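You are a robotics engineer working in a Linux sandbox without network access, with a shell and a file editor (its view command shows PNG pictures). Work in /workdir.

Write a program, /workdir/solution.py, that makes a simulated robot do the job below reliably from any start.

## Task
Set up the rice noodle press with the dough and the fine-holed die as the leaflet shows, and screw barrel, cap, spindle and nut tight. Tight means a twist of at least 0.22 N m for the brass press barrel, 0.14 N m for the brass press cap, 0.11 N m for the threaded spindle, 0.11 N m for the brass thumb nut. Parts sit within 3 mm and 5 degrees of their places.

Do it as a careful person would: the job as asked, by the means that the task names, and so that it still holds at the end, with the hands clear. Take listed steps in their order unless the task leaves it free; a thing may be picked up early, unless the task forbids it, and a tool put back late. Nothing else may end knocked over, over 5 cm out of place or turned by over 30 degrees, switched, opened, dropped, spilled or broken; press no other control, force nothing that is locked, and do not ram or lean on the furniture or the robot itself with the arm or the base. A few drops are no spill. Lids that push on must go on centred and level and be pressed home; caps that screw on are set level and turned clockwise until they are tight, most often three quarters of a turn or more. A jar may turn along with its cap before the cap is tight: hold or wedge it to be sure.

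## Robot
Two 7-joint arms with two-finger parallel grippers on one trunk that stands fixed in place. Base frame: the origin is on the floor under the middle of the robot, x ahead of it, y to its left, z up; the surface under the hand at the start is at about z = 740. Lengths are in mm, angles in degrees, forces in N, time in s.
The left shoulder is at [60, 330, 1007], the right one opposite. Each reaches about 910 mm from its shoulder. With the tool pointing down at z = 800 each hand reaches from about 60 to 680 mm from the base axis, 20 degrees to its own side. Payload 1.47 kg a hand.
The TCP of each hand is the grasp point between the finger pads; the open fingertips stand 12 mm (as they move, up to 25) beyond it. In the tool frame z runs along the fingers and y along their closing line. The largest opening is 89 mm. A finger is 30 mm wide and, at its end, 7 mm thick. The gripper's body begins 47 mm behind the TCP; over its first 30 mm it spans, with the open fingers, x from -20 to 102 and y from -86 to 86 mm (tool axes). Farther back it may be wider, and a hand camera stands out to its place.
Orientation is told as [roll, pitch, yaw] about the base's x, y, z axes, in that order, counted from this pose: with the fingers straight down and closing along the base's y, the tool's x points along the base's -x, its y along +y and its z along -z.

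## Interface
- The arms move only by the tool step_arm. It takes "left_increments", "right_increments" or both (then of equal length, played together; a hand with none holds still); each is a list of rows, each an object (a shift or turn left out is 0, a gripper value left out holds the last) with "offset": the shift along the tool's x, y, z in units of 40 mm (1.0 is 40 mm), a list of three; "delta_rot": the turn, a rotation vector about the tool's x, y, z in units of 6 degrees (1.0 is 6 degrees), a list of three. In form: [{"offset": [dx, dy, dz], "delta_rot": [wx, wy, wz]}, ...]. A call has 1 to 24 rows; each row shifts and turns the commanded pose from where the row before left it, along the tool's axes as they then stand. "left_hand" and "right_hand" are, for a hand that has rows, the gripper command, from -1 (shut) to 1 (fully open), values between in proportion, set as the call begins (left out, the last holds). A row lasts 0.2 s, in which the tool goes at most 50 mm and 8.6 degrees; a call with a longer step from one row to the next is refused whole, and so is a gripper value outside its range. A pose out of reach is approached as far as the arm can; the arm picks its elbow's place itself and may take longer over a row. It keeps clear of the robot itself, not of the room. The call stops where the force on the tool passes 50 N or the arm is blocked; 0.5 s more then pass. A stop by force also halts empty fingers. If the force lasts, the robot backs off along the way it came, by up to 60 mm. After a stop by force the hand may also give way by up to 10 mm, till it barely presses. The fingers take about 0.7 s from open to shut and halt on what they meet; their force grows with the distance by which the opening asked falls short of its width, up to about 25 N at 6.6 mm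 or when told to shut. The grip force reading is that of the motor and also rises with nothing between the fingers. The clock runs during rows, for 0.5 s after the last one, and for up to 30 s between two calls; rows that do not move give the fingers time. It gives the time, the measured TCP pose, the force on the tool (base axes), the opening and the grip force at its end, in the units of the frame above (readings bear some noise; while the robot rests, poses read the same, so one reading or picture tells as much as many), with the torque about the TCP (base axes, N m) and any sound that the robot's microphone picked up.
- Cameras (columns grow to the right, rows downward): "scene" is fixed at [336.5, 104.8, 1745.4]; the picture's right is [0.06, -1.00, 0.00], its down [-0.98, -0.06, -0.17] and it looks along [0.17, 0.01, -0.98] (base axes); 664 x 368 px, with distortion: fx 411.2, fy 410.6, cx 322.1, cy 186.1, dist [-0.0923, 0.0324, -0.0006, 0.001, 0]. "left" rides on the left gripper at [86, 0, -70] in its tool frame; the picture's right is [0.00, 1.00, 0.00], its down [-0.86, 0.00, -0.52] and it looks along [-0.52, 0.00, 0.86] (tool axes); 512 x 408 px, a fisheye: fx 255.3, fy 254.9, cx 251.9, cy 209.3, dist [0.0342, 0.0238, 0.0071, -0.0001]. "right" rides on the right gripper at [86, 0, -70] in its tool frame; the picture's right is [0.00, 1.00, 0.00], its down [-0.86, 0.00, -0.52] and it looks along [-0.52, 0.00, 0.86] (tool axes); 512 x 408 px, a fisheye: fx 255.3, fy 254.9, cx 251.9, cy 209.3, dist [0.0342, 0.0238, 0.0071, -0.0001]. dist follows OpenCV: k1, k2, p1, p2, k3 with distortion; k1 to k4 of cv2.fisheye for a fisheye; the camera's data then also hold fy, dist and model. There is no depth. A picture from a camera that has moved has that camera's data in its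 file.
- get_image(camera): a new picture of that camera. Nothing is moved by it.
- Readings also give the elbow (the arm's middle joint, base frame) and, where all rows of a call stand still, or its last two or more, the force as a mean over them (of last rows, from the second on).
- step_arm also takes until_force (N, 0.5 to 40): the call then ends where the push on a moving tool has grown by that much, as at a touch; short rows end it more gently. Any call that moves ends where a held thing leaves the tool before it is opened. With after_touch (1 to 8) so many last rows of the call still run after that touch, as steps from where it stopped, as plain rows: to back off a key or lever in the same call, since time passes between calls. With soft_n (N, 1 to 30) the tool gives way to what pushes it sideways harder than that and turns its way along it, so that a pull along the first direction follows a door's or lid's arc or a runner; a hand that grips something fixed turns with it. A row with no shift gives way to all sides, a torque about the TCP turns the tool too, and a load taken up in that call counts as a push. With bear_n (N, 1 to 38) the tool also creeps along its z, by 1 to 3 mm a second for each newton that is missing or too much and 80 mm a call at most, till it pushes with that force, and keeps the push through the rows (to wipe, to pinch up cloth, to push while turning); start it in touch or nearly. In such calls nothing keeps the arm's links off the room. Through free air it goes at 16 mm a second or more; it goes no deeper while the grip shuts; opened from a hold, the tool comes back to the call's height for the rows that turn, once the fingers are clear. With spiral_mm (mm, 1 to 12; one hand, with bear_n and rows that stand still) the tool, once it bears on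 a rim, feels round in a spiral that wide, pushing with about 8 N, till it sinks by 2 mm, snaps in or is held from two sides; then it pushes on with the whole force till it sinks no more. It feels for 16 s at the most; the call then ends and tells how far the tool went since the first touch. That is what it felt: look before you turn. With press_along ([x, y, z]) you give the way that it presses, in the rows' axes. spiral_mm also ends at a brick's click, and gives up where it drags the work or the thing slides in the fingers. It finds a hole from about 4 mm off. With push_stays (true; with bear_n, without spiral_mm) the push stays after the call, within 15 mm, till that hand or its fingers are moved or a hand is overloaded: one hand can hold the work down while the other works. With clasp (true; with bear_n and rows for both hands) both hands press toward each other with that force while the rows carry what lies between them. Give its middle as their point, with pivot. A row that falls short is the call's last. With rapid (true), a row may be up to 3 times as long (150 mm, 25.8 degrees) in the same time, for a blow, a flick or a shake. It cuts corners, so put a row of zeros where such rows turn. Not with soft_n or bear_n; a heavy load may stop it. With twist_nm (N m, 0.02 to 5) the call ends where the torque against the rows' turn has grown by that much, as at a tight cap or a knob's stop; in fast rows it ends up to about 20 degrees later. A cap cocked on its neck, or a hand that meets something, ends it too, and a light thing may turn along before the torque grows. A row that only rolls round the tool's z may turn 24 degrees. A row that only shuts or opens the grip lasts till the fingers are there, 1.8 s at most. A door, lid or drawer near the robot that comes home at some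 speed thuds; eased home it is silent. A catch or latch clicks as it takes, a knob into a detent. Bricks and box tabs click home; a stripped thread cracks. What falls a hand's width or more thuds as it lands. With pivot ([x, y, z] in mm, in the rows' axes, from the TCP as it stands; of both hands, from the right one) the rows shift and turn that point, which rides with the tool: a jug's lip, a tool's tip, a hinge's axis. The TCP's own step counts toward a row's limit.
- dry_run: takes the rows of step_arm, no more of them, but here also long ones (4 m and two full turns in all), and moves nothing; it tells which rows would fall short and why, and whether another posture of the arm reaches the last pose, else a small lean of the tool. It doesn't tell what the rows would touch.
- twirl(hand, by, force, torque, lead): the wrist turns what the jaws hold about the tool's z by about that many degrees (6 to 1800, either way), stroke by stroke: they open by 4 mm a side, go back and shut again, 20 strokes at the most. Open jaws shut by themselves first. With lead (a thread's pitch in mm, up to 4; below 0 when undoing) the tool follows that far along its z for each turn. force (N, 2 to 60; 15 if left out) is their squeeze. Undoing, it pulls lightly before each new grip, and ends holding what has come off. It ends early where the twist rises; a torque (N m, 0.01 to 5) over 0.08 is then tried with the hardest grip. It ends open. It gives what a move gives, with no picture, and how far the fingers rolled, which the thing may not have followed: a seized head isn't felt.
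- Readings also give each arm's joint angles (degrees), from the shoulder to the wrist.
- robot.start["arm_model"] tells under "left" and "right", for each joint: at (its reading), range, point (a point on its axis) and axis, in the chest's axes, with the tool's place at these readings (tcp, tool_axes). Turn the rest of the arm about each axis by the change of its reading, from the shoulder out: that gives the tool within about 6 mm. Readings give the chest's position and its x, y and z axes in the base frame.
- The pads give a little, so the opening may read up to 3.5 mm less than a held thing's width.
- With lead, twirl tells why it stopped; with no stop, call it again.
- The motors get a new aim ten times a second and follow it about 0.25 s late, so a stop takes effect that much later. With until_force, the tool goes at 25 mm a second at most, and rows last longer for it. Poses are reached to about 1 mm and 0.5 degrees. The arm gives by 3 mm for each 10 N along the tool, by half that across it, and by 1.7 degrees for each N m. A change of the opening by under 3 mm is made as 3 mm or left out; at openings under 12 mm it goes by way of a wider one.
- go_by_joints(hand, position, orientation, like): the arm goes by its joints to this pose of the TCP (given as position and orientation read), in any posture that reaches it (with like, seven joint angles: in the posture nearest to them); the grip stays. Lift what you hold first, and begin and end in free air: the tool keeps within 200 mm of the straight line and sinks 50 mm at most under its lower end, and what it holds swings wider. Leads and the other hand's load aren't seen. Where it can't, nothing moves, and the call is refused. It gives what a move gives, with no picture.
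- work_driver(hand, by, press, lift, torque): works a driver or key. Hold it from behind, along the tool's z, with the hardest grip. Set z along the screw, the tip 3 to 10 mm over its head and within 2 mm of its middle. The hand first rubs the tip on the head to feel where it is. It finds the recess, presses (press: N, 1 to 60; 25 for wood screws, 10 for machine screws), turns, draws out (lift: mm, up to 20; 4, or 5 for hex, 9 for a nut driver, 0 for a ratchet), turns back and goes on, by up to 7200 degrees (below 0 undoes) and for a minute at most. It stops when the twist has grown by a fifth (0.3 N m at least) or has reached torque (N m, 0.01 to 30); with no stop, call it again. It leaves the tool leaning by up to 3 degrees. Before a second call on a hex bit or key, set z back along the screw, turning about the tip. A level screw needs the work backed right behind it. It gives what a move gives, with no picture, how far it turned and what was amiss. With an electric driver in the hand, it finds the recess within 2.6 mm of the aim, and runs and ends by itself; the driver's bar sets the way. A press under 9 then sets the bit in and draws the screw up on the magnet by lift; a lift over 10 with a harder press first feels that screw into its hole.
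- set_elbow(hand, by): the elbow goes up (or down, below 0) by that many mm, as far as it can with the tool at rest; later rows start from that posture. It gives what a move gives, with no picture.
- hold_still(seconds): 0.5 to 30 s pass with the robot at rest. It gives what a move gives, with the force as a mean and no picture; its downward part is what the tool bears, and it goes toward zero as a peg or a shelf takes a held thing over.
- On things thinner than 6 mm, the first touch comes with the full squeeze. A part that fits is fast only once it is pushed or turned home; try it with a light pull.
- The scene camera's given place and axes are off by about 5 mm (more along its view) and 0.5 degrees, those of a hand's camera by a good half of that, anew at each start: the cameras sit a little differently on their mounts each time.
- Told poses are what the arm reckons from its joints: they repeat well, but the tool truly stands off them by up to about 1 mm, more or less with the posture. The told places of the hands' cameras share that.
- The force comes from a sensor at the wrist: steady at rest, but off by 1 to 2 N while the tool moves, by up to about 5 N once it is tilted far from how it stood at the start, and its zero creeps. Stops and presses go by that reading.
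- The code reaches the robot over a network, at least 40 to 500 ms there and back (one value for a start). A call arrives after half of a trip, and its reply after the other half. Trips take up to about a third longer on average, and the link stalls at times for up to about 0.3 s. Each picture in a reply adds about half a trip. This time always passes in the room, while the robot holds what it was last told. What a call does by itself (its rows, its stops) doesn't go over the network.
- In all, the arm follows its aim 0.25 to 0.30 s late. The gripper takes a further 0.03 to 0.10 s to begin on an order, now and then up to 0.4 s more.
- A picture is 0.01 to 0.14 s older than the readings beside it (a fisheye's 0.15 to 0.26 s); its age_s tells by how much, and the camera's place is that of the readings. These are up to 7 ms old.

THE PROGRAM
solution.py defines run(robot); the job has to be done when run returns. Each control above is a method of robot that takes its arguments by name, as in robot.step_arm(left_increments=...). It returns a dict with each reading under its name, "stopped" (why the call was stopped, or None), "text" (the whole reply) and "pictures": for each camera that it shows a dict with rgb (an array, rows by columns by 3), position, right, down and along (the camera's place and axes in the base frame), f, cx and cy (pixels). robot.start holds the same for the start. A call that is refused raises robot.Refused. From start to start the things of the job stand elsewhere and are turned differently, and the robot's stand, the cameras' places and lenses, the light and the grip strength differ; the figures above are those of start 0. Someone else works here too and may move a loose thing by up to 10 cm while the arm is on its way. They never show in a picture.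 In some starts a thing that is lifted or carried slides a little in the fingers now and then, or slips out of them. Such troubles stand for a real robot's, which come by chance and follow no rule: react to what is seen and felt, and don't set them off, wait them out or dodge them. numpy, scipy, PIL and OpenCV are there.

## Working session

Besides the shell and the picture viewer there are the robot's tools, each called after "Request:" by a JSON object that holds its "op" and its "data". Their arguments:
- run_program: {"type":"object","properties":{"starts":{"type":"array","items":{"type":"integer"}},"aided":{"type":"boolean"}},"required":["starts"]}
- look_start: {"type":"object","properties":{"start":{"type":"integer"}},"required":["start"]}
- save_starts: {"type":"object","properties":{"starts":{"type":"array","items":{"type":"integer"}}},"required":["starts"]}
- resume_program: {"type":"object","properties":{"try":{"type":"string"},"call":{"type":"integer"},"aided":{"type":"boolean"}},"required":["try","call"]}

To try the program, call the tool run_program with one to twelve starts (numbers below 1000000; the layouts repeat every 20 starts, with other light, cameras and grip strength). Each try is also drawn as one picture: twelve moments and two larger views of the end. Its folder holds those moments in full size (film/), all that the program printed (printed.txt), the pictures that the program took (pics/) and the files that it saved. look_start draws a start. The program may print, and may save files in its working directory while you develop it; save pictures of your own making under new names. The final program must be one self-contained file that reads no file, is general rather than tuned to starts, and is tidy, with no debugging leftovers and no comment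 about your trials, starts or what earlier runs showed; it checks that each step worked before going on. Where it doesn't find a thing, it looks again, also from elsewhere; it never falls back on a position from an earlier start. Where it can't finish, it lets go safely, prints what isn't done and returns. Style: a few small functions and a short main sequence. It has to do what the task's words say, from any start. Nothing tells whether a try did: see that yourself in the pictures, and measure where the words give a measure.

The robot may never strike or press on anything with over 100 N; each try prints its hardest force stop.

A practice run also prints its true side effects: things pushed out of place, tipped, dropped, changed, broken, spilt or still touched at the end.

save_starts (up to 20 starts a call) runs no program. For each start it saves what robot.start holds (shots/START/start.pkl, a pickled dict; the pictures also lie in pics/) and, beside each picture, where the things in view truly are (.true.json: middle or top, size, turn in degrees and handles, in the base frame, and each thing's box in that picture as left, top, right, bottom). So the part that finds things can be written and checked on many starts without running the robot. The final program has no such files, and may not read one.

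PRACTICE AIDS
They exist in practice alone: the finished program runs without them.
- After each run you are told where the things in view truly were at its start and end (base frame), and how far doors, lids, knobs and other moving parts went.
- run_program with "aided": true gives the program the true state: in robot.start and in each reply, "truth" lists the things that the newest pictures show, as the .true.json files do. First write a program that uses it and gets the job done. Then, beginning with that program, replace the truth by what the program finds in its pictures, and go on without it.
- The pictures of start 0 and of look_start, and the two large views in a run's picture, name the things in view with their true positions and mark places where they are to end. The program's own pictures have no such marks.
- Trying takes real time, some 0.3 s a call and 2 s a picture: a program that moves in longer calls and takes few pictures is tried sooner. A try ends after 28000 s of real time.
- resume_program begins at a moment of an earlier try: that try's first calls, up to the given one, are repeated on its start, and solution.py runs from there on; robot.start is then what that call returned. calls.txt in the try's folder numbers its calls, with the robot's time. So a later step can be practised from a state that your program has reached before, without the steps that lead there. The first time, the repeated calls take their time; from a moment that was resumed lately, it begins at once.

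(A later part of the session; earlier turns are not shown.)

```bash
cd /workdir; sed -n 1,420p dev/main.py
```

```text
"""Sets up the rice noodle press: fine die, barrel, dough, piston, cap, spindle, crank and nut.

Lengths are in mm and angles in degrees, in the base frame with heights counted from the table.
"""
import copy
import itertools
from collections import namedtuple
from contextlib import suppress

import cv2
import numpy as np
from numpy.linalg import norm
from scipy.optimize import least_squares
from scipy.signal import fftconvolve
from scipy.spatial.transform import Rotation

UP = np.array([0.0, 0.0, 1.0])
FLAT = 1 - UP
TABLE = 740 * UP
TABLE_TINT = np.array([1.07, 1, 0.85])
LEVEL = np.eye(3)
DOWN = np.diag([-1.0, 1.0, -1.0])
STILL = np.zeros(6)
WIDEST, LEEWAY, WRIST_RANGE, REACH = 89, 18, 150, 644
LEANS = range(-24, 25, 12)
CAMERA_AT = np.array([86, 0, -70])
CAMERA_AXES = np.array([[0, 1, 0], [-0.8556, 0, -0.5177], [-0.5177, 0, 0.8556]])
CELL = 1.5
GRID = np.mgrid[210:870:CELL, -400:400:CELL, 0:1][..., 0].transpose(1, 2, 0)
CONVINCING = 0.26
SCATTER = np.vstack([STILL, np.random.default_rng(0).normal(size=(250, 6))])

Pose = namedtuple("Pose", "at axes score", defaults=(LEVEL, 0.0))

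# A shape stands on its origin: drums (radius, bottom, top) that show so many lines along them, holes from
# above and hollows from below (radius, height), level polylines (corners, height) and a wire hoop (radius,
# height, wire radius).
Shape = namedtuple("Shape", "drums holes hollows lines hoop ribs drums_at", defaults=((), (), (), None, 2, 0 * UP))
STAND = Shape([(34.45, 79, 93.6)], [(27.45, 93.6)], hoop=(69.2, 29.9, 4.25))
HUB = (55, 7), (19, 7.3), (9, 13), (-9, 13), (-13, 9), (-13, -9), (-9, -13), (9, -13), (19, -7.3), (55, -7)
LEVER = (81, -5), (81, 5), (79, 7), *HUB[1:-1], (79, -7)
SQUARE_HOLE = (4.85, -4.85), (4.85, 4.85), (-4.85, 4.85), (-4.85, -4.85), (4.85, -4.85)
KNOB = [(72 + 9 * np.cos(angle), 9 * np.sin(angle)) for angle in np.linspace(0, 2 * np.pi, 11)]

# Heights of a part's underside: rest (as laid out), entry (where it meets the press or is let go) and
# seat (fitted). It is gripped across width with the fingertips at pinch above its underside.
# A threaded part takes so many turns from entry to seat and is tight at twist (N m).
Part = namedtuple("Part", "shape brass width pinch rest entry seat turns twist", defaults=(0, 0))
PARTS = {
    "die": Part(Shape([(25.6, 0, 3)]), True, 51, -1.2, 22, 95.2, 80),
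    "barrel": Part(Shape([(26.2, 2, 78), (25.4, 87, 90)], [(23.2, 90)]), True, 52, 50, 0, 89, 83, 3, 0.22),
    "dough": Part(Shape([(20.1, 3, 52)]), False, 41, 39, 4, 136, 83),
    "piston": Part(Shape([(21.8, 0, 10), (9.7, 10, 29.7)]), False, 20, 17, 0, 157.5, 138),
    "cap": Part(Shape([(29.4, 0, 15.7), (14.5, 17, 34)], [(5.9, 32)]), True, 60, 3, 0, 167.4, 161, 3, 0.14),
    "spindle": Part(Shape([(5.6, 27, 62), (12, 62, 76), (2.8, 86, 97)]), False, 24, 54, 8, 186.3, 168, 3, 0.11),
    "crank": Part(Shape([], lines=[(HUB, 10), (SQUARE_HOLE, 10)]), True, 24, 1.5, 0, 253, 244.4),
    "nut": Part(Shape([(12.6, 2, 14.8)], [(3.1, 14.8)]), True, 25, 6, 0, 260.7, 254.4, 6, 0.11),
}

# A fallen part shows its whole shape, with a match above sure. It rests upright or at one of some
# tilts (roll, pitch), and is then gripped across width with the fingers no nearer its top than pinch.
Fallen = namedtuple("Fallen", "shape sure width pinch tilts")
FALLEN = {
    "die": Fallen(PARTS["die"].shape, 0.5, 51, 10, []),
    "barrel": Fallen(Shape([(25.4, 0, 90)], [(23.2, 90)], [(23.2, 0)]), 0.35, 52, 50, [(90, 0)]),
    "dough": Fallen(Shape([(19.8, 1.5, 53)]), 0.35, 41, 36, [(90, 0)]),
    "piston": Fallen(PARTS["piston"].shape, 0.26, 44, 16, [(123, 0)]),
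    "cap": Fallen(PARTS["cap"].shape._replace(hollows=[(26, 0)]), 0.4, 60, 20, [(129, 0), (180, 0)]),
    "spindle": Fallen(Shape([(3, 0, 62), (11.5, 62, 76), (4, 76, 85), (2.6, 85, 97)]), 0.2, 12, 46, [(84, 0)]),
    "crank": Fallen(Shape([(9, 12, 48)], lines=[(LEVER, 0), (LEVER, 10)], drums_at=np.array([72, 0, 0])),
                    0.36, 18, 50, [(90, 2), (-90, 2), (123, -15), (-123, -15), (180, -30)]),
    "nut": Fallen(Shape([(9, 0, 4), (12.4, 4, 14.8)], [(3.1, 14.8)], [(3.1, 0)], ribs=5),
                  0.21, 25, 8, [(90, 0), (180, 0)]),
}


class Trouble(Exception):
    """A step did not go as it should."""


# ---------------------------------------------------------------- geometry

def turn(vector):
    return Rotation.from_rotvec(vector, degrees=True).as_matrix()


def turn_between(axes, other):
    return Rotation.from_matrix(axes.T @ other).as_rotvec(degrees=True)


def heading(vector):
    return np.degrees(np.arctan2(vector[1], vector[0]))


def bearing(axes):
    """How far a tool is turned about the vertical, leaving aside how it leans."""
    return heading([axes[1, 1] - axes[0, 0], -axes[1, 0] - axes[0, 1]])


def wrapped(angle, period=360):
    return (angle + period / 2) % period - period / 2


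def apart(places, other):
    return norm((places - other)[..., :2], axis=-1)


def shifted(pose, shift):
    return Pose(pose.at + shift, pose.axes)


def at_least(pose, height):
    return shifted(pose, max(height - pose.at[2], 0) * UP)


def top_of(shape):
    return max(piece[-1] for piece in (*shape.drums, *shape.lines))


def hull(shape):
    """Points all round a shape, and the middle of them."""
    rims = [arc(radius, height)[:, :3] + shape.drums_at for radius, *ends in shape.drums for height in ends]
    points = np.vstack(rims + [(*corner, height) for corners, height in shape.lines for corner in corners])
    return points, (points.min(0) + points.max(0)) / 2


def toppled(pose):
    return pose.axes[2, 2] < 0.75


def fingertip(width):
    """How far the fingertips stand beyond the TCP at an opening."""
    return np.sqrt(55**2 - (width / 2 - 9) ** 2) - 30


# ---------------------------------------------------------------- seeing

def sample(image, pixels):
    """Reads an image at pixels given as column + i * row."""
    spots = np.stack([pixels.real, pixels.imag], -1).astype(np.float32).reshape(-1, pixels.shape[-1], 2)
    return cv2.remap(image, spots, None, cv2.INTER_LINEAR).reshape(pixels.shape + image.shape[2:])


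def edge_field(rgb):
    """Edges of evened-out contrast, as complex numbers with twice the angle of their normal."""
    red, green, blue = cv2.split(cv2.GaussianBlur(rgb, (0, 0), 0.8))
    channels = (red + green + blue) / 3, 1.5 * (green - blue), 1.5 * (red - green)
    edges = sum((cv2.Scharr(c, -1, 1, 0) + 1j * cv2.Scharr(c, -1, 0, 1)) ** 2 for c in channels) / 1024
    strength = np.sqrt(abs(edges)) + 1e-6
    return edges / (2 * strength * (cv2.GaussianBlur(strength, (0, 0), 3) + 0.02))


class View:
    """A hand camera's picture with the place that it was taken from."""

    def __init__(self, picture, tool, width, mount, white):
        self.picture, self.tool = picture, tool
        self.remount(mount)
        rgb = picture["rgb"].astype(np.float32)
        self.rgb = np.float32(rgb / white * white.mean() / (np.median(rgb[:260]) + 1))
        edges = edge_field(self.rgb)
        self.edges = np.dstack([edges.real, edges.imag]).astype(np.float32)
        self.seen = np.zeros(rgb.shape[:2], np.float32)
        cv2.circle(self.seen, (round(picture["cx"]), round(picture["cy"])), 277, 1, -1)
        self.seen[:4] = self.seen[-55:] = self.seen[:, :4] = self.seen[:, -4:] = 0
        self.blank_fingers(width)

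    def remount(self, mount):
        """Places the camera, off its nominal mount by a shift and a turn in its own axes."""
        nominal = CAMERA_AXES @ self.tool.axes.T
        self.eye = self.tool.at + self.tool.axes @ CAMERA_AT + mount[:3] @ nominal
        self.axes = turn(mount[3:]) @ nominal

    def blurred(self):
        view = copy.copy(self)
        view.edges = cv2.GaussianBlur(self.edges, (0, 0), 1.8)
        return view

    def pixels(self, points):
        lens = self.picture
        x, y, z = np.moveaxis((points - self.eye) @ self.axes.T, -1, 0)
        off_axis = np.hypot(x, y) + 1e-9
        angle = np.arctan2(off_axis, z)
        scale = angle * np.polyval([*lens["dist"][::-1], 1], angle**2) / off_axis
        return lens["cx"] + lens["f"] * scale * x + 1j * (lens["cy"] + lens["fy"] * scale * y)

    def blank(self, corners):
        """Leaves out what a convex thing hides."""
        spots = self.pixels(corners)
        border = cv2.convexHull(np.int32([spots.real, spots.imag]).T)
        cv2.fillConvexPoly(self.seen, border, 0)
        cv2.polylines(self.seen, [border], True, 0, 6)

    def blank_fingers(self, width):
        end = fingertip(width)
        finger = (0, end), (8, end), (22, end - 45), (0, end - 45)
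        links = (0, end - 45), (24, end - 45), (45, -50), (0, -50)
        for side, section in itertools.product((-1, 1), (finger, links)):
            corners = np.array([(x, side * (width / 2 + y), z) for x in (-15, 15) for y, z in section])
            self.blank(self.tool.at + corners @ self.tool.axes.T)

    def shows(self, points):
        return sample(self.seen, self.pixels(points)) > 0.9

    def edge_match(self, points, tangents):
        spots = self.pixels(points)
        along = self.pixels(points + tangents) - spots
        along = (along / abs(along)) ** 2
        edges = sample(self.edges, spots)
        return -edges[..., 0] * along.real - edges[..., 1] * along.imag


def arc(radius, height, middle=0.0, half=np.pi):
    """Points on a level arc, each with its tangent."""
    count = int(4 + half * min(radius, 26) / 1.5)
    angle = middle + half * ((2 * np.arange(count) + 1) / count - 1)
    outward = np.c_[np.cos(angle), np.sin(angle), 0 * angle]
    return np.c_[radius * outward + height * UP, np.cross(UP, outward)]


def line(start, end):
    """Points on a line, each with its tangent."""
    way = np.subtract(end, start)
    points = np.linspace(start, end, int(norm(way) / 3) + 5)[1:-1]
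    return np.c_[points, 0 * points + way / norm(way)]


def hidden(points, eye, drums):
    """Which points lie behind one of the drums."""
    covered = np.zeros(len(points), bool)
    ray = eye - points
    nearest = -(points * ray)[:, :2].sum(1) / ((ray[:, :2] ** 2).sum(1) + 1e-9)
    for radius, bottom, top in drums:
        first, last = np.sort([np.maximum((z - points[:, 2]) / ray[:, 2], 0) for z in (bottom, top)], 0)
        passing = points + np.clip(nearest, first, last)[:, None] * ray
        covered |= (last * abs(ray[:, 2]) > 2.5) & (apart(passing, 0) < radius - 0.2)
    return covered


def drum_edges(radius, bottom, top, ribs, eye):
    near, far = (top, bottom) if eye[2] > bottom else (bottom, top)
    facing, half = np.arctan2(eye[1], eye[0]), np.arccos(radius / max(apart(eye, 0), radius))
    yield arc(radius, near, facing, half) if bottom < eye[2] < top else arc(radius, near)
    if half and top > bottom + 3:
        yield arc(radius, far, facing, half)
        for angle in np.linspace(facing - half, facing + half, ribs):
            x, y = radius * np.cos(angle), radius * np.sin(angle)
            yield line([x, y, bottom], [x, y, top])


def outline(shape, eye):
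    """Points and tangents of the edges of a shape that show from an eye, in the shape's frame."""
    axis = shape.drums_at
    edges = [arc(radius, height) for radius, height in shape.holes if eye[2] > height]
    edges += [arc(radius, height) for radius, height in shape.hollows if eye[2] < 0]
    for drum in shape.drums:
        edges += [edge + np.r_[axis, 0, 0, 0] for edge in drum_edges(*drum, shape.ribs, eye - axis)]
    for corners, height in shape.lines:
        for start, end in itertools.pairwise(np.r_[corner, height] for corner in corners):
            if (eye[2] > height) == (height > 0) or np.cross(end - start, eye - start)[2] < 0:
                edges.append(line(start, end))
    if shape.hoop:
        radius, height, wire = shape.hoop
        middle, tangent = np.hsplit(arc(radius, height), 2)
        across = np.cross(tangent, eye - middle)
        across *= wire / norm(across, axis=1)[:, None]
        edges += [np.c_[middle + across, tangent], np.c_[middle - across, tangent]]
    edges = np.vstack(edges)
    return edges[~hidden(edges[:, :3] - axis, eye - axis, shape.drums)]


def best_move(views, shape, pose, moves):
    """Of these shifts and turns of a pose, in its own axes, the one whose outline lies best on the views' edges."""
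    places, axes = pose.at + moves[:, :3] @ pose.axes.T, pose.axes @ turn(moves[:, 3:])
    total, count = -1e-6 * abs(moves).sum(1), 0
    for view in views:
        edges = outline(shape, (view.eye - pose.at) @ pose.axes)
        edges = edges[view.shows(pose.at + edges[:, :3] @ pose.axes.T)]
        if len(edges):
            points, tangents = (half @ axes.transpose(0, 2, 1) for half in np.hsplit(edges, 2))
            total += view.edge_match(places[:, None] + points, tangents).sum(1)
            count += len(edges)
    best = np.argmax(total)
    return Pose(places[best], axes[best], total[best] / (count + 10))


def fit(views, shape, pose, x=0, y=0, z=0, tilt=0, yaw=0):
    """The pose that matches the views best, sought so far along and about a pose's axes."""
    for scale in (1, 0.4, 0.15, 0.05):
        steps = (np.linspace(-span, span, 9) * scale if span else [0] for span in (x, y, z, 0, tilt, yaw))
        pose = best_move(views, shape, pose, np.array(list(itertools.product(*steps))))
    return pose


def plane_edges(views, height):
    """The edges that the views show on a level plane over the table."""
    total, count = 0, 0.2
    for view in views:
        spots = view.pixels(GRID + height * UP)
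        seen = sample(view.seen, spots)
        total, count = total + seen * edge_field(sample(view.rgb, spots)), count + seen
    return total / count


def search(views, shape, height, near=None):
    """The likeliest poses of an upright shape at a height, anywhere or near a place."""
    edges = outline(shape, 1e5 * UP)
    levels = edges[:, 2].round()
    planes = {level: plane_edges(views, height + level) for level in set(levels)}
    yaws = np.arange(0, 360, 6 if shape.lines else 360)
    votes = np.zeros((len(yaws), *GRID.shape[:2]), np.float32)
    for (index, yaw), level in itertools.product(enumerate(yaws), planes):
        points, tangents = (half @ turn(yaw * UP).T for half in np.hsplit(edges[levels == level], 2))
        kernel = np.zeros((101, 101), np.complex64)
        np.add.at(kernel, tuple(np.int32(50.5 - points.T[:2] / CELL)), (tangents[:, 0] + 1j * tangents[:, 1]) ** 2)
        votes[index] += fftconvolve(planes[level], kernel, "same").real
    best, best_yaw = votes.max(0) * (near is None or apart(GRID, near) < 140), yaws[votes.argmax(0)]
    guesses = [Pose(GRID[peak] + height * UP, turn(best_yaw[peak] * UP)) for peak in peaks(best, 1)[:8]]
    return ranked(fit(views, shape, guess, 2, 2, yaw=4 if shape.lines else 0) for guess in guesses)


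def peaks(image, least):
    found = zip(*np.nonzero((image == cv2.dilate(image, np.ones((21, 21)))) & (image > least)))
    return sorted(found, key=lambda peak: -image[peak])


def ranked(poses, least=CONVINCING):
    return sorted((pose for pose in poses if pose.score > least), key=lambda pose: -pose.score)


def new_spots(before, after, brass):
    """Places where something of brass, or else of no colour, has turned up between two rounds of views."""
    cells, votes, count = GRID + 12 * UP, 0, 0.5
    for pair in zip(before, after):
        old, new = (np.log(cv2.GaussianBlur(sample(view.rgb, view.pixels(cells)), (0, 0), 1.2) + 0.05) for view in pair)
        seen = pair[0].shows(cells) & pair[1].shows(cells)
        changed = (norm(np.diff(new - old), axis=2) > 0.08) | ((new - old).mean(2) > 0.25)
        alike = np.diff(new)[..., 1] < -0.5 if brass else norm(np.diff(new), axis=2) < 0.1
        votes, count = votes + (seen & changed & alike), count + seen
    return [GRID[peak] for peak in peaks(cv2.GaussianBlur((votes / count) ** 2, (0, 0), 7), 0.02)[:8]]


def refine(views, shape, pose, floor, spreads, tilting):
    """Shifts and turns a pose above a floor, ever less widely, to match the views."""
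    points, middle = hull(shape)
    swing = 75 / norm(points - middle, axis=1).max()
    for index, spread in enumerate(spreads):
        shifts, turns = np.hsplit(spread * np.roll(SCATTER, index, 1), 2)
        turns = swing * turns * [tilting, tilting, 1] @ pose.axes
        axes = pose.axes @ turn(turns)
        shifts += (pose.axes - axes) @ middle
        shifts[:, 2] = np.maximum(shifts[:, 2], floor - pose.at[2] - (axes[:, 2] @ points.T).min(1))
        pose = best_move(views, shape, pose, np.c_[shifts @ pose.axes, turns])
    return pose


def resting_near(views, fallen, spot):
    """The likeliest pose of a part that has come to rest near a spot, lying flat unless it clearly leans on something."""
    shape, blurred, guesses = fallen.shape, [view.blurred() for view in views], []
    points, middle = hull(shape)
    span = 45 if shape.lines else 25
    shifts = np.mgrid[-span:span:4.4, -span:span:4.4, 0:13:12].reshape(3, -1).T
    for roll, pitch in [(0, 0), *fallen.tilts]:
        for yaw in range(0, 360, 10 if roll % 180 or shape.lines else 360):
            axes = Rotation.from_euler("xyz", (roll, pitch, yaw), degrees=True).as_matrix()
            pose = Pose(spot - axes @ middle * FLAT - min(points @ axes[2]) * UP, axes)
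            guesses.append(best_move(blurred, shape, pose, np.c_[shifts @ axes, 0 * shifts]))
    found = []
    for guess, tilting in itertools.product(ranked(guesses, -1)[:8], (False, True)):
        pose = refine(blurred, shape, guess, spot[2], (5, 4, 3, 2), tilting)
        pose = refine(views, shape, pose, spot[2], np.geomspace(1.5, 0.2, 6), tilting)
        found.append(pose._replace(score=pose.score - 0.04 * tilting))
    return max(found, key=lambda pose: pose.score)


def colours(views, points):
    """The colours in which the views show points, and one plain white so that there always are some."""
    return np.vstack([[1, 1, 1], *(sample(view.rgb, view.pixels(points))[view.shows(points)] for view in views)])


def colour_fits(views, part, pose):
    """Whether the views show brass, or else no colour at all, where a part would stand."""
    inside = outline(part.shape, 1e5 * UP)[:, :3] * [0.8, 0.8, 1]
    red, green, blue = colours(views, pose.at + inside @ pose.axes.T).T + 0.05
    if part.brass:
        return np.percentile(1 - blue / green, 75) > 0.25 and np.median(red / green) > 0.9
    return abs(np.median(1 - blue / green)) < 0.12 and abs(np.median(1 - green / red)) < 0.15


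def fine_holes(views, pose):
    """The most small dark holes that a view shows toward the rim of a die."""
    x, y = np.mgrid[-24:24:0.5, -24:24:0.5]
    counts = []
    for view in views:
        face = pose.at + np.dstack([x, y, 0 * x + 3])
        shade = sample(view.rgb[..., 1], view.pixels(face))
        dips = cv2.GaussianBlur(shade, (0, 0), 1) / cv2.GaussianBlur(shade + 0.01, (0, 0), 4)
        holes = (dips == cv2.erode(dips, np.ones((9, 9)))) & (dips < 0.95)
        counts.append(np.sum(holes & view.shows(face) & (abs(np.hypot(x, y) - 17) < 4.5)))
    return max(counts)


def looks_like(views, name, pose):
    return colour_fits(views, PARTS[name], pose) and (name != "die" or fine_holes(views, pose) > 12)


def solve_mount(views, stand):
    """The camera's mounting error from views of the bare stand, and how badly it explains them."""
    rings = (STAND._replace(hoop=None), 90), (Shape([], hoop=STAND.hoop), 30)

    def misfit(unknown, sightings):
        errors = [unknown[:6] / [30, 30, 60, 3, 3, 3]]
        for view, height, seen in sightings:
            view.remount(unknown[:6])
            error = view.axes @ (np.r_[unknown[6:], height] - view.eye) - seen
            errors.append((error - 0.7 * seen * (seen @ error) / (seen @ seen)) * 200 / norm(seen))
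        return np.concatenate(errors)

    guess = np.r_[STILL, stand[:2]]
    for span in (8, 3, 1.5):
```

```bash
cd /workdir; sed -n 420,800p dev/main.py
```

```text
    for span in (8, 3, 1.5):
        sightings = []
        for view, (shape, height) in itertools.product(views, rings):
            view.remount(guess[:6])
            found = fit([view], shape, Pose(np.r_[guess[6:], 0]), span, span, span)
            sightings.append((view, height, view.axes @ (found.at + height * UP - view.eye)))
        guess = least_squares(misfit, guess, loss="soft_l1", f_scale=0.3, args=[sightings]).x
    return guess[:6], np.percentile(abs(misfit(guess, sightings)), 80)


def bare_table(view, middle):
    """The mask of the pixels that show plain table, which is what most of those around a place do."""
    shades = np.log(cv2.GaussianBlur(view.rgb, (0, 0), 1.5) + 0.05)
    hues = np.diff(shades)
    cells = GRID[::8, ::8]
    usual = np.median(sample(hues, view.pixels(cells))[(apart(cells, middle) < 220) & view.shows(cells)], 0)
    plain = (norm(hues - usual, axis=2) < 0.06) & (np.hypot(*np.gradient(shades[..., 1])) < 0.03)
    return cv2.morphologyEx(view.seen * plain, cv2.MORPH_OPEN, np.ones((5, 5)))


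def map_clutter(views, middle):
    """Posts (x, y, top, radius) that fill the space through which no view shows bare table."""
    cells = GRID[::8, ::8].reshape(-1, 3)
    levels = cells + np.arange(0, 160, 10)[:, None, None] * UP
    free = np.any([sample(bare_table(view, middle), view.pixels(levels)) > 0.9 for view in views], 0)
    tops = 10 * np.cumprod(~free, 0).sum(0)
    low, high = np.percentile(cells[free[0]], [0.5, 99.5], axis=0)
    beside_table = np.any((cells < low) | (cells > high), 1)
    tops[beside_table] = 50
    return np.c_[cells[:, :2], tops, 0 * tops + 6][tops > 0]


# ---------------------------------------------------------------- moving

class Arm:
    """One arm with its latest readings. Its wrist angle counts anticlockwise from above."""

    def __init__(self, robot, hand):
        self.robot, self.hand, self.side = robot, hand, 1 if hand == "left" else -1
        self.shoulder = np.add(robot.start["chest position"], robot.start["arm_model"][hand]["point"][0]) - TABLE
        self.mount, self.white = STILL, np.ones(3)
        self.read(robot.start)

    def read(self, reply):
        own = {name.removeprefix(f"{self.hand}_"): value for name, value in reply.items()}
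        self.at = own["position"] - TABLE
        self.axes = Rotation.from_euler("xyz", own["orientation"], degrees=True).as_matrix() @ DOWN
        self.wrist = self.side * own["joint angles"][6]
        self.load, self.twist = -own["contact_force"][2], own["ft_torque"][2]
        self.width, self.squeeze, self.stopped = own["grip_width"], own["gripper_force"], own["stopped"]

    def step(self, rows, opening=None, **options):
        """Plays rows of a shift and a turn in the tool's axes; tells why they were stopped, if so."""
        if opening is not None:
            options[f"{self.hand}_hand"] = 2 * min(opening / WIDEST, 1) - 1
        rows = [{"offset": (row[:3] / 40).tolist(), "delta_rot": (row[3:] / 6).tolist()} for row in rows]
        for first in range(0, len(rows), 24):
            self.read(self.robot.step_arm(**{f"{self.hand}_increments": rows[first:first + 24]}, **options))
            if self.stopped:
                break
        return self.stopped

    def grip(self, opening):
        self.step([STILL], opening)

    def holds(self, width):
        return -10 < self.width - width < 3 and self.squeeze > 1.5

    def look(self):
        self.step([STILL])
        picture = self.robot.get_image(camera=self.hand)["pictures"][self.hand]
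        return View(picture, Pose(self.at, self.axes), self.width, self.mount, self.white)

    def wrist_at(self, pose):
        now, then = (bearing(tool.axes) - heading(tool.at - self.shoulder) for tool in (self, pose))
        return wrapped(self.wrist + then - now)

    def pointing_down(self, at, wrist):
        return Pose(at, turn((wrist - self.wrist_at(Pose(at, DOWN))) * UP) @ DOWN)

    def stretch(self, pose):
        """How far the wrist joint would be from the shoulder."""
        x, y, z = (pose.at - self.shoulder) @ pose.axes
        return np.hypot(np.hypot(x, y) - 76.3, z - 246.6)

    def within_reach(self, pose):
        inward = (self.shoulder - pose.at) * FLAT / apart(self.shoulder, pose.at)
        for _ in range(4):
            pose = shifted(pose, max(self.stretch(pose) - REACH, 0) * inward)
        return pose

    def between(self, start, goal, pace):
        """Poses up to a goal, turning the way that keeps the wrist in its range."""
        first, last = (self.wrist_at(pose) + heading(pose.at - self.shoulder) for pose in (start, goal))
        way, swing = goal.at - start.at, (last - first) * UP
        lean = turn_between(turn(swing) @ start.axes, goal.axes)
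        shares = np.linspace(0, 1, 2 + int(max(norm(way) / pace, (norm(swing) + norm(lean)) / 8.5)))[1:]
        return [Pose(start.at + share * way, turn(share * swing) @ start.axes @ turn(share * lean)) for share in shares]

    def move(self, *goals, pace=38, **options):
        """Goes through poses at so many mm a row, as near as the reach allows."""
        legs = itertools.pairwise([self, *goals])
        poses = [self] + [self.within_reach(pose) for start, goal in legs for pose in self.between(start, goal, pace)]
        rows = [np.r_[(b.at - a.at) @ a.axes, turn_between(a.axes, b.axes)] for a, b in itertools.pairwise(poses)]
        return self.step(rows, **options)

    def settle(self, goal, within=0.35):
        """Goes to a pose nearby and corrects until it is met closely."""
        if self.move(goal):
            raise Trouble(self.stopped)
        for _ in range(5):
            if apart(goal.at, self.at) < within and abs(goal.at[2] - self.at[2]) < 0.7:
                return
            miss = np.r_[(goal.at - self.at) @ self.axes, turn_between(self.axes, goal.axes)]
            self.step([0.65 * miss, STILL])
        if norm(goal.at - self.at) > 2.5:
            raise Trouble("the hand does not get to its place")

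    def lower(self, depth, pace=2.5, force=4):
        """Goes down until something is touched; tells whether it was."""
        return self.move(shifted(self, -depth * UP), pace=pace, until_force=force)

    def roll(self, angle, pace=24, **options):
        """Turns clockwise about the tool's axis at so many degrees a row; tells how far it got."""
        before, count = bearing(self.axes), 1 + int(abs(angle) / pace)
        self.step([np.r_[0, 0, 0, 0, 0, angle / count]] * count, **options)
        return wrapped(before - bearing(self.axes) - angle / 2) + angle / 2

    def balls(self, pose, opening):
        """Balls (x, y, z, radius) that cover the hand and the forearm."""
        half, end = opening / 2, fingertip(opening)
        finger = (9, half + 4, end - 4, 6), (-9, half + 4, end - 4, 6), (0, half + 10, end - 30, 15)
        body = (0, half + 25, -40, 17), (0, 66, -69, 22), (0, 25, -69, 22), (0, 30, -115, 45)
        hand = np.array([(x, side * y, z, radius) for x, y, z, radius in finger + body for side in (-1, 1)]
                        + [(86, 0, -75, 22), (50, 0, -85, 15), (0, 0, -180, 45), (0, 0, -247, 45)])
        wrist = pose.at - 247 * pose.axes[:, 2]
        inward = (self.shoulder - wrist) * FLAT / apart(self.shoulder, wrist)
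        bulge = 25 * self.side * np.cross(inward, UP)
        forearm = [(*wrist + (76 + along) * inward + bulge + along / 3 * UP, 72) for along in (0, 70, 140, 210)]
        return np.vstack([np.c_[pose.at + hand[:, :3] @ pose.axes.T, hand[:, 3]], forearm])


def gaps(balls, posts):
    """Each ball's distance from the nearest post."""
    beside = np.maximum(apart(balls[:, None], posts) - posts[:, 3], 0)
    above = np.maximum(balls[:, None, 2] - posts[:, 2], 0)
    return np.hypot(beside, above).min(1, initial=1000) - balls[:, 3]


class Bench:
    """The two arms and what is known of the things before them."""

    def __init__(self, robot):
        self.arms = [Arm(robot, "left"), Arm(robot, "right")]
        self.press, self.leg_yaw, self.fitted = None, 0, []
        self.places, self.clutter, self.first_views = {}, None, []

    def other(self, arm):
        return self.arms[arm is self.arms[0]]

    def nearest_arm(self, place):
        return min(self.arms, key=lambda arm: apart(arm.shoulder, place))

    def posts(self, without, fitted):
        """The stand and the other parts as posts (x, y, top, radius), with these parts fitted."""
        posts = [(*self.press[:2], 35, 75), (*self.press[:2], 94, 36)]
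        posts += [(*spot + 6 * UP, 11) for spot in self.press + legs(self.leg_yaw)]
        for name in self.places.keys() - {without}:
            at = self.press + PARTS[name].seat * UP if name in fitted else self.places[name].at
            posts += [(*at + top * UP, radius + 2) for radius, _, top in PARTS[name].shape.drums]
            if name == "crank" and (name in self.fitted or name not in fitted):
                lever = (0, 0, 10), (20, 0, 10), (40, 0, 10), (60, 0, 10), (72, 0, 50)
                posts += [(*at + self.places[name].axes @ spot, 12) for spot in lever]
        return np.array(posts)

    def travel(self, arm, goal, opening=None, overhang=25):
        """Sends the other arm aside, then crosses above everything and comes down at the goal."""
        if abs(self.other(arm).at[1]) < 400:
            self.park(self.other(arm))
        self.cross(arm, goal, opening, overhang)

    def park(self, arm):
        place = np.array([400, 450 * arm.side, 350])
        self.cross(arm, arm.pointing_down(place, np.clip(arm.wrist, -120, 120)), None, 25)

    def cross(self, arm, goal, opening, overhang):
        height = skyline(self.fitted) + overhang + 20
        over = arm.within_reach(at_least(goal, height))
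        if arm.at[2] < height - 10 and arm.move(at_least(arm, height)) or arm.move(over, opening=opening):
            raise Trouble(arm.stopped)
        if norm(arm.at - over.at) > 8 or norm(turn_between(arm.axes, over.axes)) > 8:
            orientation = Rotation.from_matrix(over.axes @ DOWN).as_euler("xyz", degrees=True).tolist()
            arm.read(arm.robot.go_by_joints(hand=arm.hand, position=(over.at + TABLE).tolist(), orientation=orientation))
        if goal.at[2] < height - 1 and arm.move(at_least(goal, height), goal, pace=15, until_force=8):
            raise Trouble(arm.stopped)


def press_shape(fitted):
    """The outside of the press with the parts fitted so far."""
    outer = [PARTS[name] for name in fitted if PARTS[name].turns]
    drums = [(radius, part.seat + low, part.seat + high) for part in outer for radius, low, high in part.shape.drums]
    holes = [(radius, part.seat + height) for part in outer for radius, height in part.shape.holes]
    return STAND._replace(drums=STAND.drums + drums, holes=STAND.holes + holes)


def legs(yaw):
    """Points along the three legs of the stand, from its middle."""
    leg = np.array([(46, 0, 80), (58, 0, 76), (64, 0, 55), (74, 0, 8)])
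    return np.vstack([leg @ turn((yaw + third) * UP).T for third in (0, 120, 240)])


def skyline(fitted):
    """The height of the tallest thing on the table."""
    return 300 if "crank" in fitted else max(top_of(press_shape(fitted)), 140)


# ---------------------------------------------------------------- finding things

def look_round(bench, arm, wrist=-WRIST_RANGE):
    """Views of the table from high on an arm's own side."""
    views = []
    for x in (600, 430):
        place = np.array([x, 150 * arm.side, max(250, skyline(bench.fitted) + 45)])
        bench.travel(arm, arm.pointing_down(place, wrist * arm.side), WIDEST)
        views.append(arm.look())
    return views


def fresh_views(bench):
    """Yields one set of views of the whole table after another, each from other sides."""
    for wrist in (-WRIST_RANGE, 110, 0):
        yield [view for arm in bench.arms for view in look_round(bench, arm, wrist)]


def spot_press(bench, views):
    """Notes where the views show the press; tells whether they do."""
    shape = press_shape(bench.fitted)
    found = [] if bench.press is None else [fit(views, shape, Pose(bench.press), 5, 5)]
    if not found or found[0].score < 1.5 * CONVINCING:
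        found = ranked(found + search(views, shape, 0, bench.press))
    if found:
        bench.press = found[0].at
        bench.leg_yaw = min(range(0, 120, 4), key=lambda yaw: colours(views, bench.press + legs(yaw)).mean())
    return bool(found)


def spot_part(bench, views, name):
    """Notes where the views show a loose part, near where it was if that is known; tells whether they do."""
    part, was, others = PARTS[name], bench.places.pop(name, None), bench.posts(name, bench.fitted)
    found = [pose for height in {part.rest, 0} for pose in search(views, part.shape, height, was and was.at)
             if apart(others[:, :3], pose.at).min() > 25]
    found += ranked([fit(views, part.shape, was, 4, 4)] if was else [])
    found = [pose for pose in found if looks_like(views, name, pose)]
    if found:
        expected = was.at[2] if was else part.rest
        bench.places[name] = max(found, key=lambda pose: pose.score + 0.08 * (abs(pose.at[2] - expected) < 2))
    return bool(found)


def look_closely(bench, place):
    """Views of a place from three sides, from as low as there is room."""
    arm, posts, views = bench.nearest_arm(place), np.vstack([bench.posts(None, bench.fitted), bench.clutter]), []
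    for wrist in (-120, 0, 120):
        tool = arm.pointing_down(place + 85 * UP, wrist)
        while gaps(arm.balls(arm.within_reach(tool), WIDEST), posts).min() < 12:
            tool = shifted(tool, 10 * UP)
        bench.travel(arm, tool, WIDEST)
        views.append(arm.look())
    return views


def spot_fallen(bench, views, name):
    """Notes how a part lies that has fallen on the table or the press since the survey; tells whether it has."""
    part, fallen, leads = PARTS[name], FALLEN[name], []
    on_press = bench.press + max(part.entry - 2, top_of(press_shape(bench.fitted)) - 12) * UP
    for spot in [on_press, *new_spots(bench.first_views, views, part.brass)]:
        guess = resting_near(views, fallen, spot)
        novelty = guess.score - fit(bench.first_views, fallen.shape, guess, 1.5, 1.5, 1.5).score
        leads.append((novelty, spot[2], guess.at + guess.axes @ hull(fallen.shape)[1]))
    for novelty, floor, middle in sorted(leads, key=lambda lead: -lead[0])[:4]:
        if novelty < 0.05:
            break
        close = look_closely(bench, middle)
        pose = resting_near(close, fallen, middle * FLAT + floor * UP)
        if pose.score > fallen.sure and looks_like(close, name, pose):
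            bench.places[name] = pose
            return True
    return False


def find_press(bench, *first_views):
    if not any(spot_press(bench, views) for views in itertools.chain(first_views, fresh_views(bench))):
        raise Trouble("the press is nowhere to be seen")


def find_part(bench, name):
    if not any(spot_fallen(bench, views, name) or spot_part(bench, views, name) for views in fresh_views(bench)):
        raise Trouble(f"the {name} is nowhere to be seen")


def calibrate(bench, arm):
    """Learns how a hand's camera sits by looking at the stand from several sides; gives the views."""
    bench.travel(arm, arm.pointing_down(bench.press + 190 * UP, 120 * arm.side), WIDEST)
    views = [arm.look()]
    arm.white = np.median(views[0].picture["rgb"][:260], (0, 1)) / TABLE_TINT
    for wrist, height in ((120, 125), (0, 125), (0, 190), (-120, 190), (-120, 125)):
        arm.move(arm.pointing_down(bench.press + height * UP, wrist * arm.side))
        views.append(arm.look())
    mount, misfit = solve_mount(views, bench.press)
    stand = fit(views, STAND, Pose(bench.press), 8, 8)
    if misfit > 0.5 or min(fit([view], STAND, stand).score for view in views) < CONVINCING:
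        raise Trouble("the views of the stand disagree")
    arm.mount, bench.press = mount, stand.at
    return views


def survey(bench):
    """Finds the stand, the parts and the clutter around them."""
    find_press(bench, [arm.look() for arm in bench.arms])
    close, wide = [], bench.first_views
    for arm in bench.arms:
        close += persist(calibrate, bench, arm)
        wide += look_round(bench, arm)
    bench.clutter = map_clutter(close + wide, bench.press)
    for name in PARTS:
        spot_part(bench, wide, name) or spot_part(bench, close, name)


# ---------------------------------------------------------------- fetching parts

Grasp = namedtuple("Grasp", "cost room arm tool lean place")


class Hold:
    """A part in a hand, with its pose in the tool's frame."""

    def __init__(self, name, grasp):
        self.name, self.part, self.arm, self.lean = name, PARTS[name], grasp.arm, grasp.lean
        self.origin = Pose(self.arm.at, grasp.tool.axes)
        self.note(grasp.place, self.origin)

    def note(self, pose, tool):
        self.offset, self.axes = (pose.at - tool.at) @ tool.axes * [1, 0, 1], tool.axes.T @ pose.axes

    def pose(self):
        return Pose(self.arm.at + self.arm.axes @ self.offset, self.arm.axes @ self.axes)

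    def height(self):
        """The height of the part's underside, as long as it is held."""
        if not self.firm():
            raise Trouble(f"the {self.name} slipped out")
        return self.pose().at[2]

    def firm(self):
        return self.arm.holds(self.part.width)

    def upright_at(self, place, wrist):
        """The tool's pose that holds the part upright at a place."""
        axes = self.arm.pointing_down(place, wrist).axes
        axes = turn(np.degrees(np.cross(axes @ self.axes @ UP, UP))) @ axes
        return Pose(place - axes @ self.offset, axes)

    def look(self):
        """Notes if the part has slid or drooped in the fingers; gives the view of what lies beyond it."""
        view, was, shape, droop = self.arm.look(), self.pose(), self.part.shape, 0
        if self.name == "crank":
            shape, droop = shape._replace(lines=[*shape.lines, (KNOB, 50), (KNOB[3:8], 10)]), 6
        now = fit([view], shape, Pose(was.at - 5 * UP, was.axes @ turn([0, droop, 0])), z=6, tilt=droop)
        slid = was.at[2] - now.at[2] > 2.5 or turn_between(was.axes, now.axes)[1] > 2.5
        if slid and now.score > 1.1 * fit([view], shape, was, z=1.2).score:
            self.note(now, self.arm)
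        rims = [arc(radius, height) for radius, _, top in shape.drums for height in (0, top)]
        rims += [line([*corner, 0], [*corner, height]) for corners, height in shape.lines for corner in corners]
        view.blank(self.pose().at + np.vstack(rims)[:, :3] @ self.pose().axes.T)
        return view


def pinching(part, place, yaw, lean):
    """The tool's pose that pinches a part from its top, with the fingertips clear of the table."""
    axes = place.axes @ turn(yaw * UP) @ turn([0, lean, 0]) @ DOWN
    tips = Pose(place.at + part.pinch * place.axes[:, 2], axes)
```

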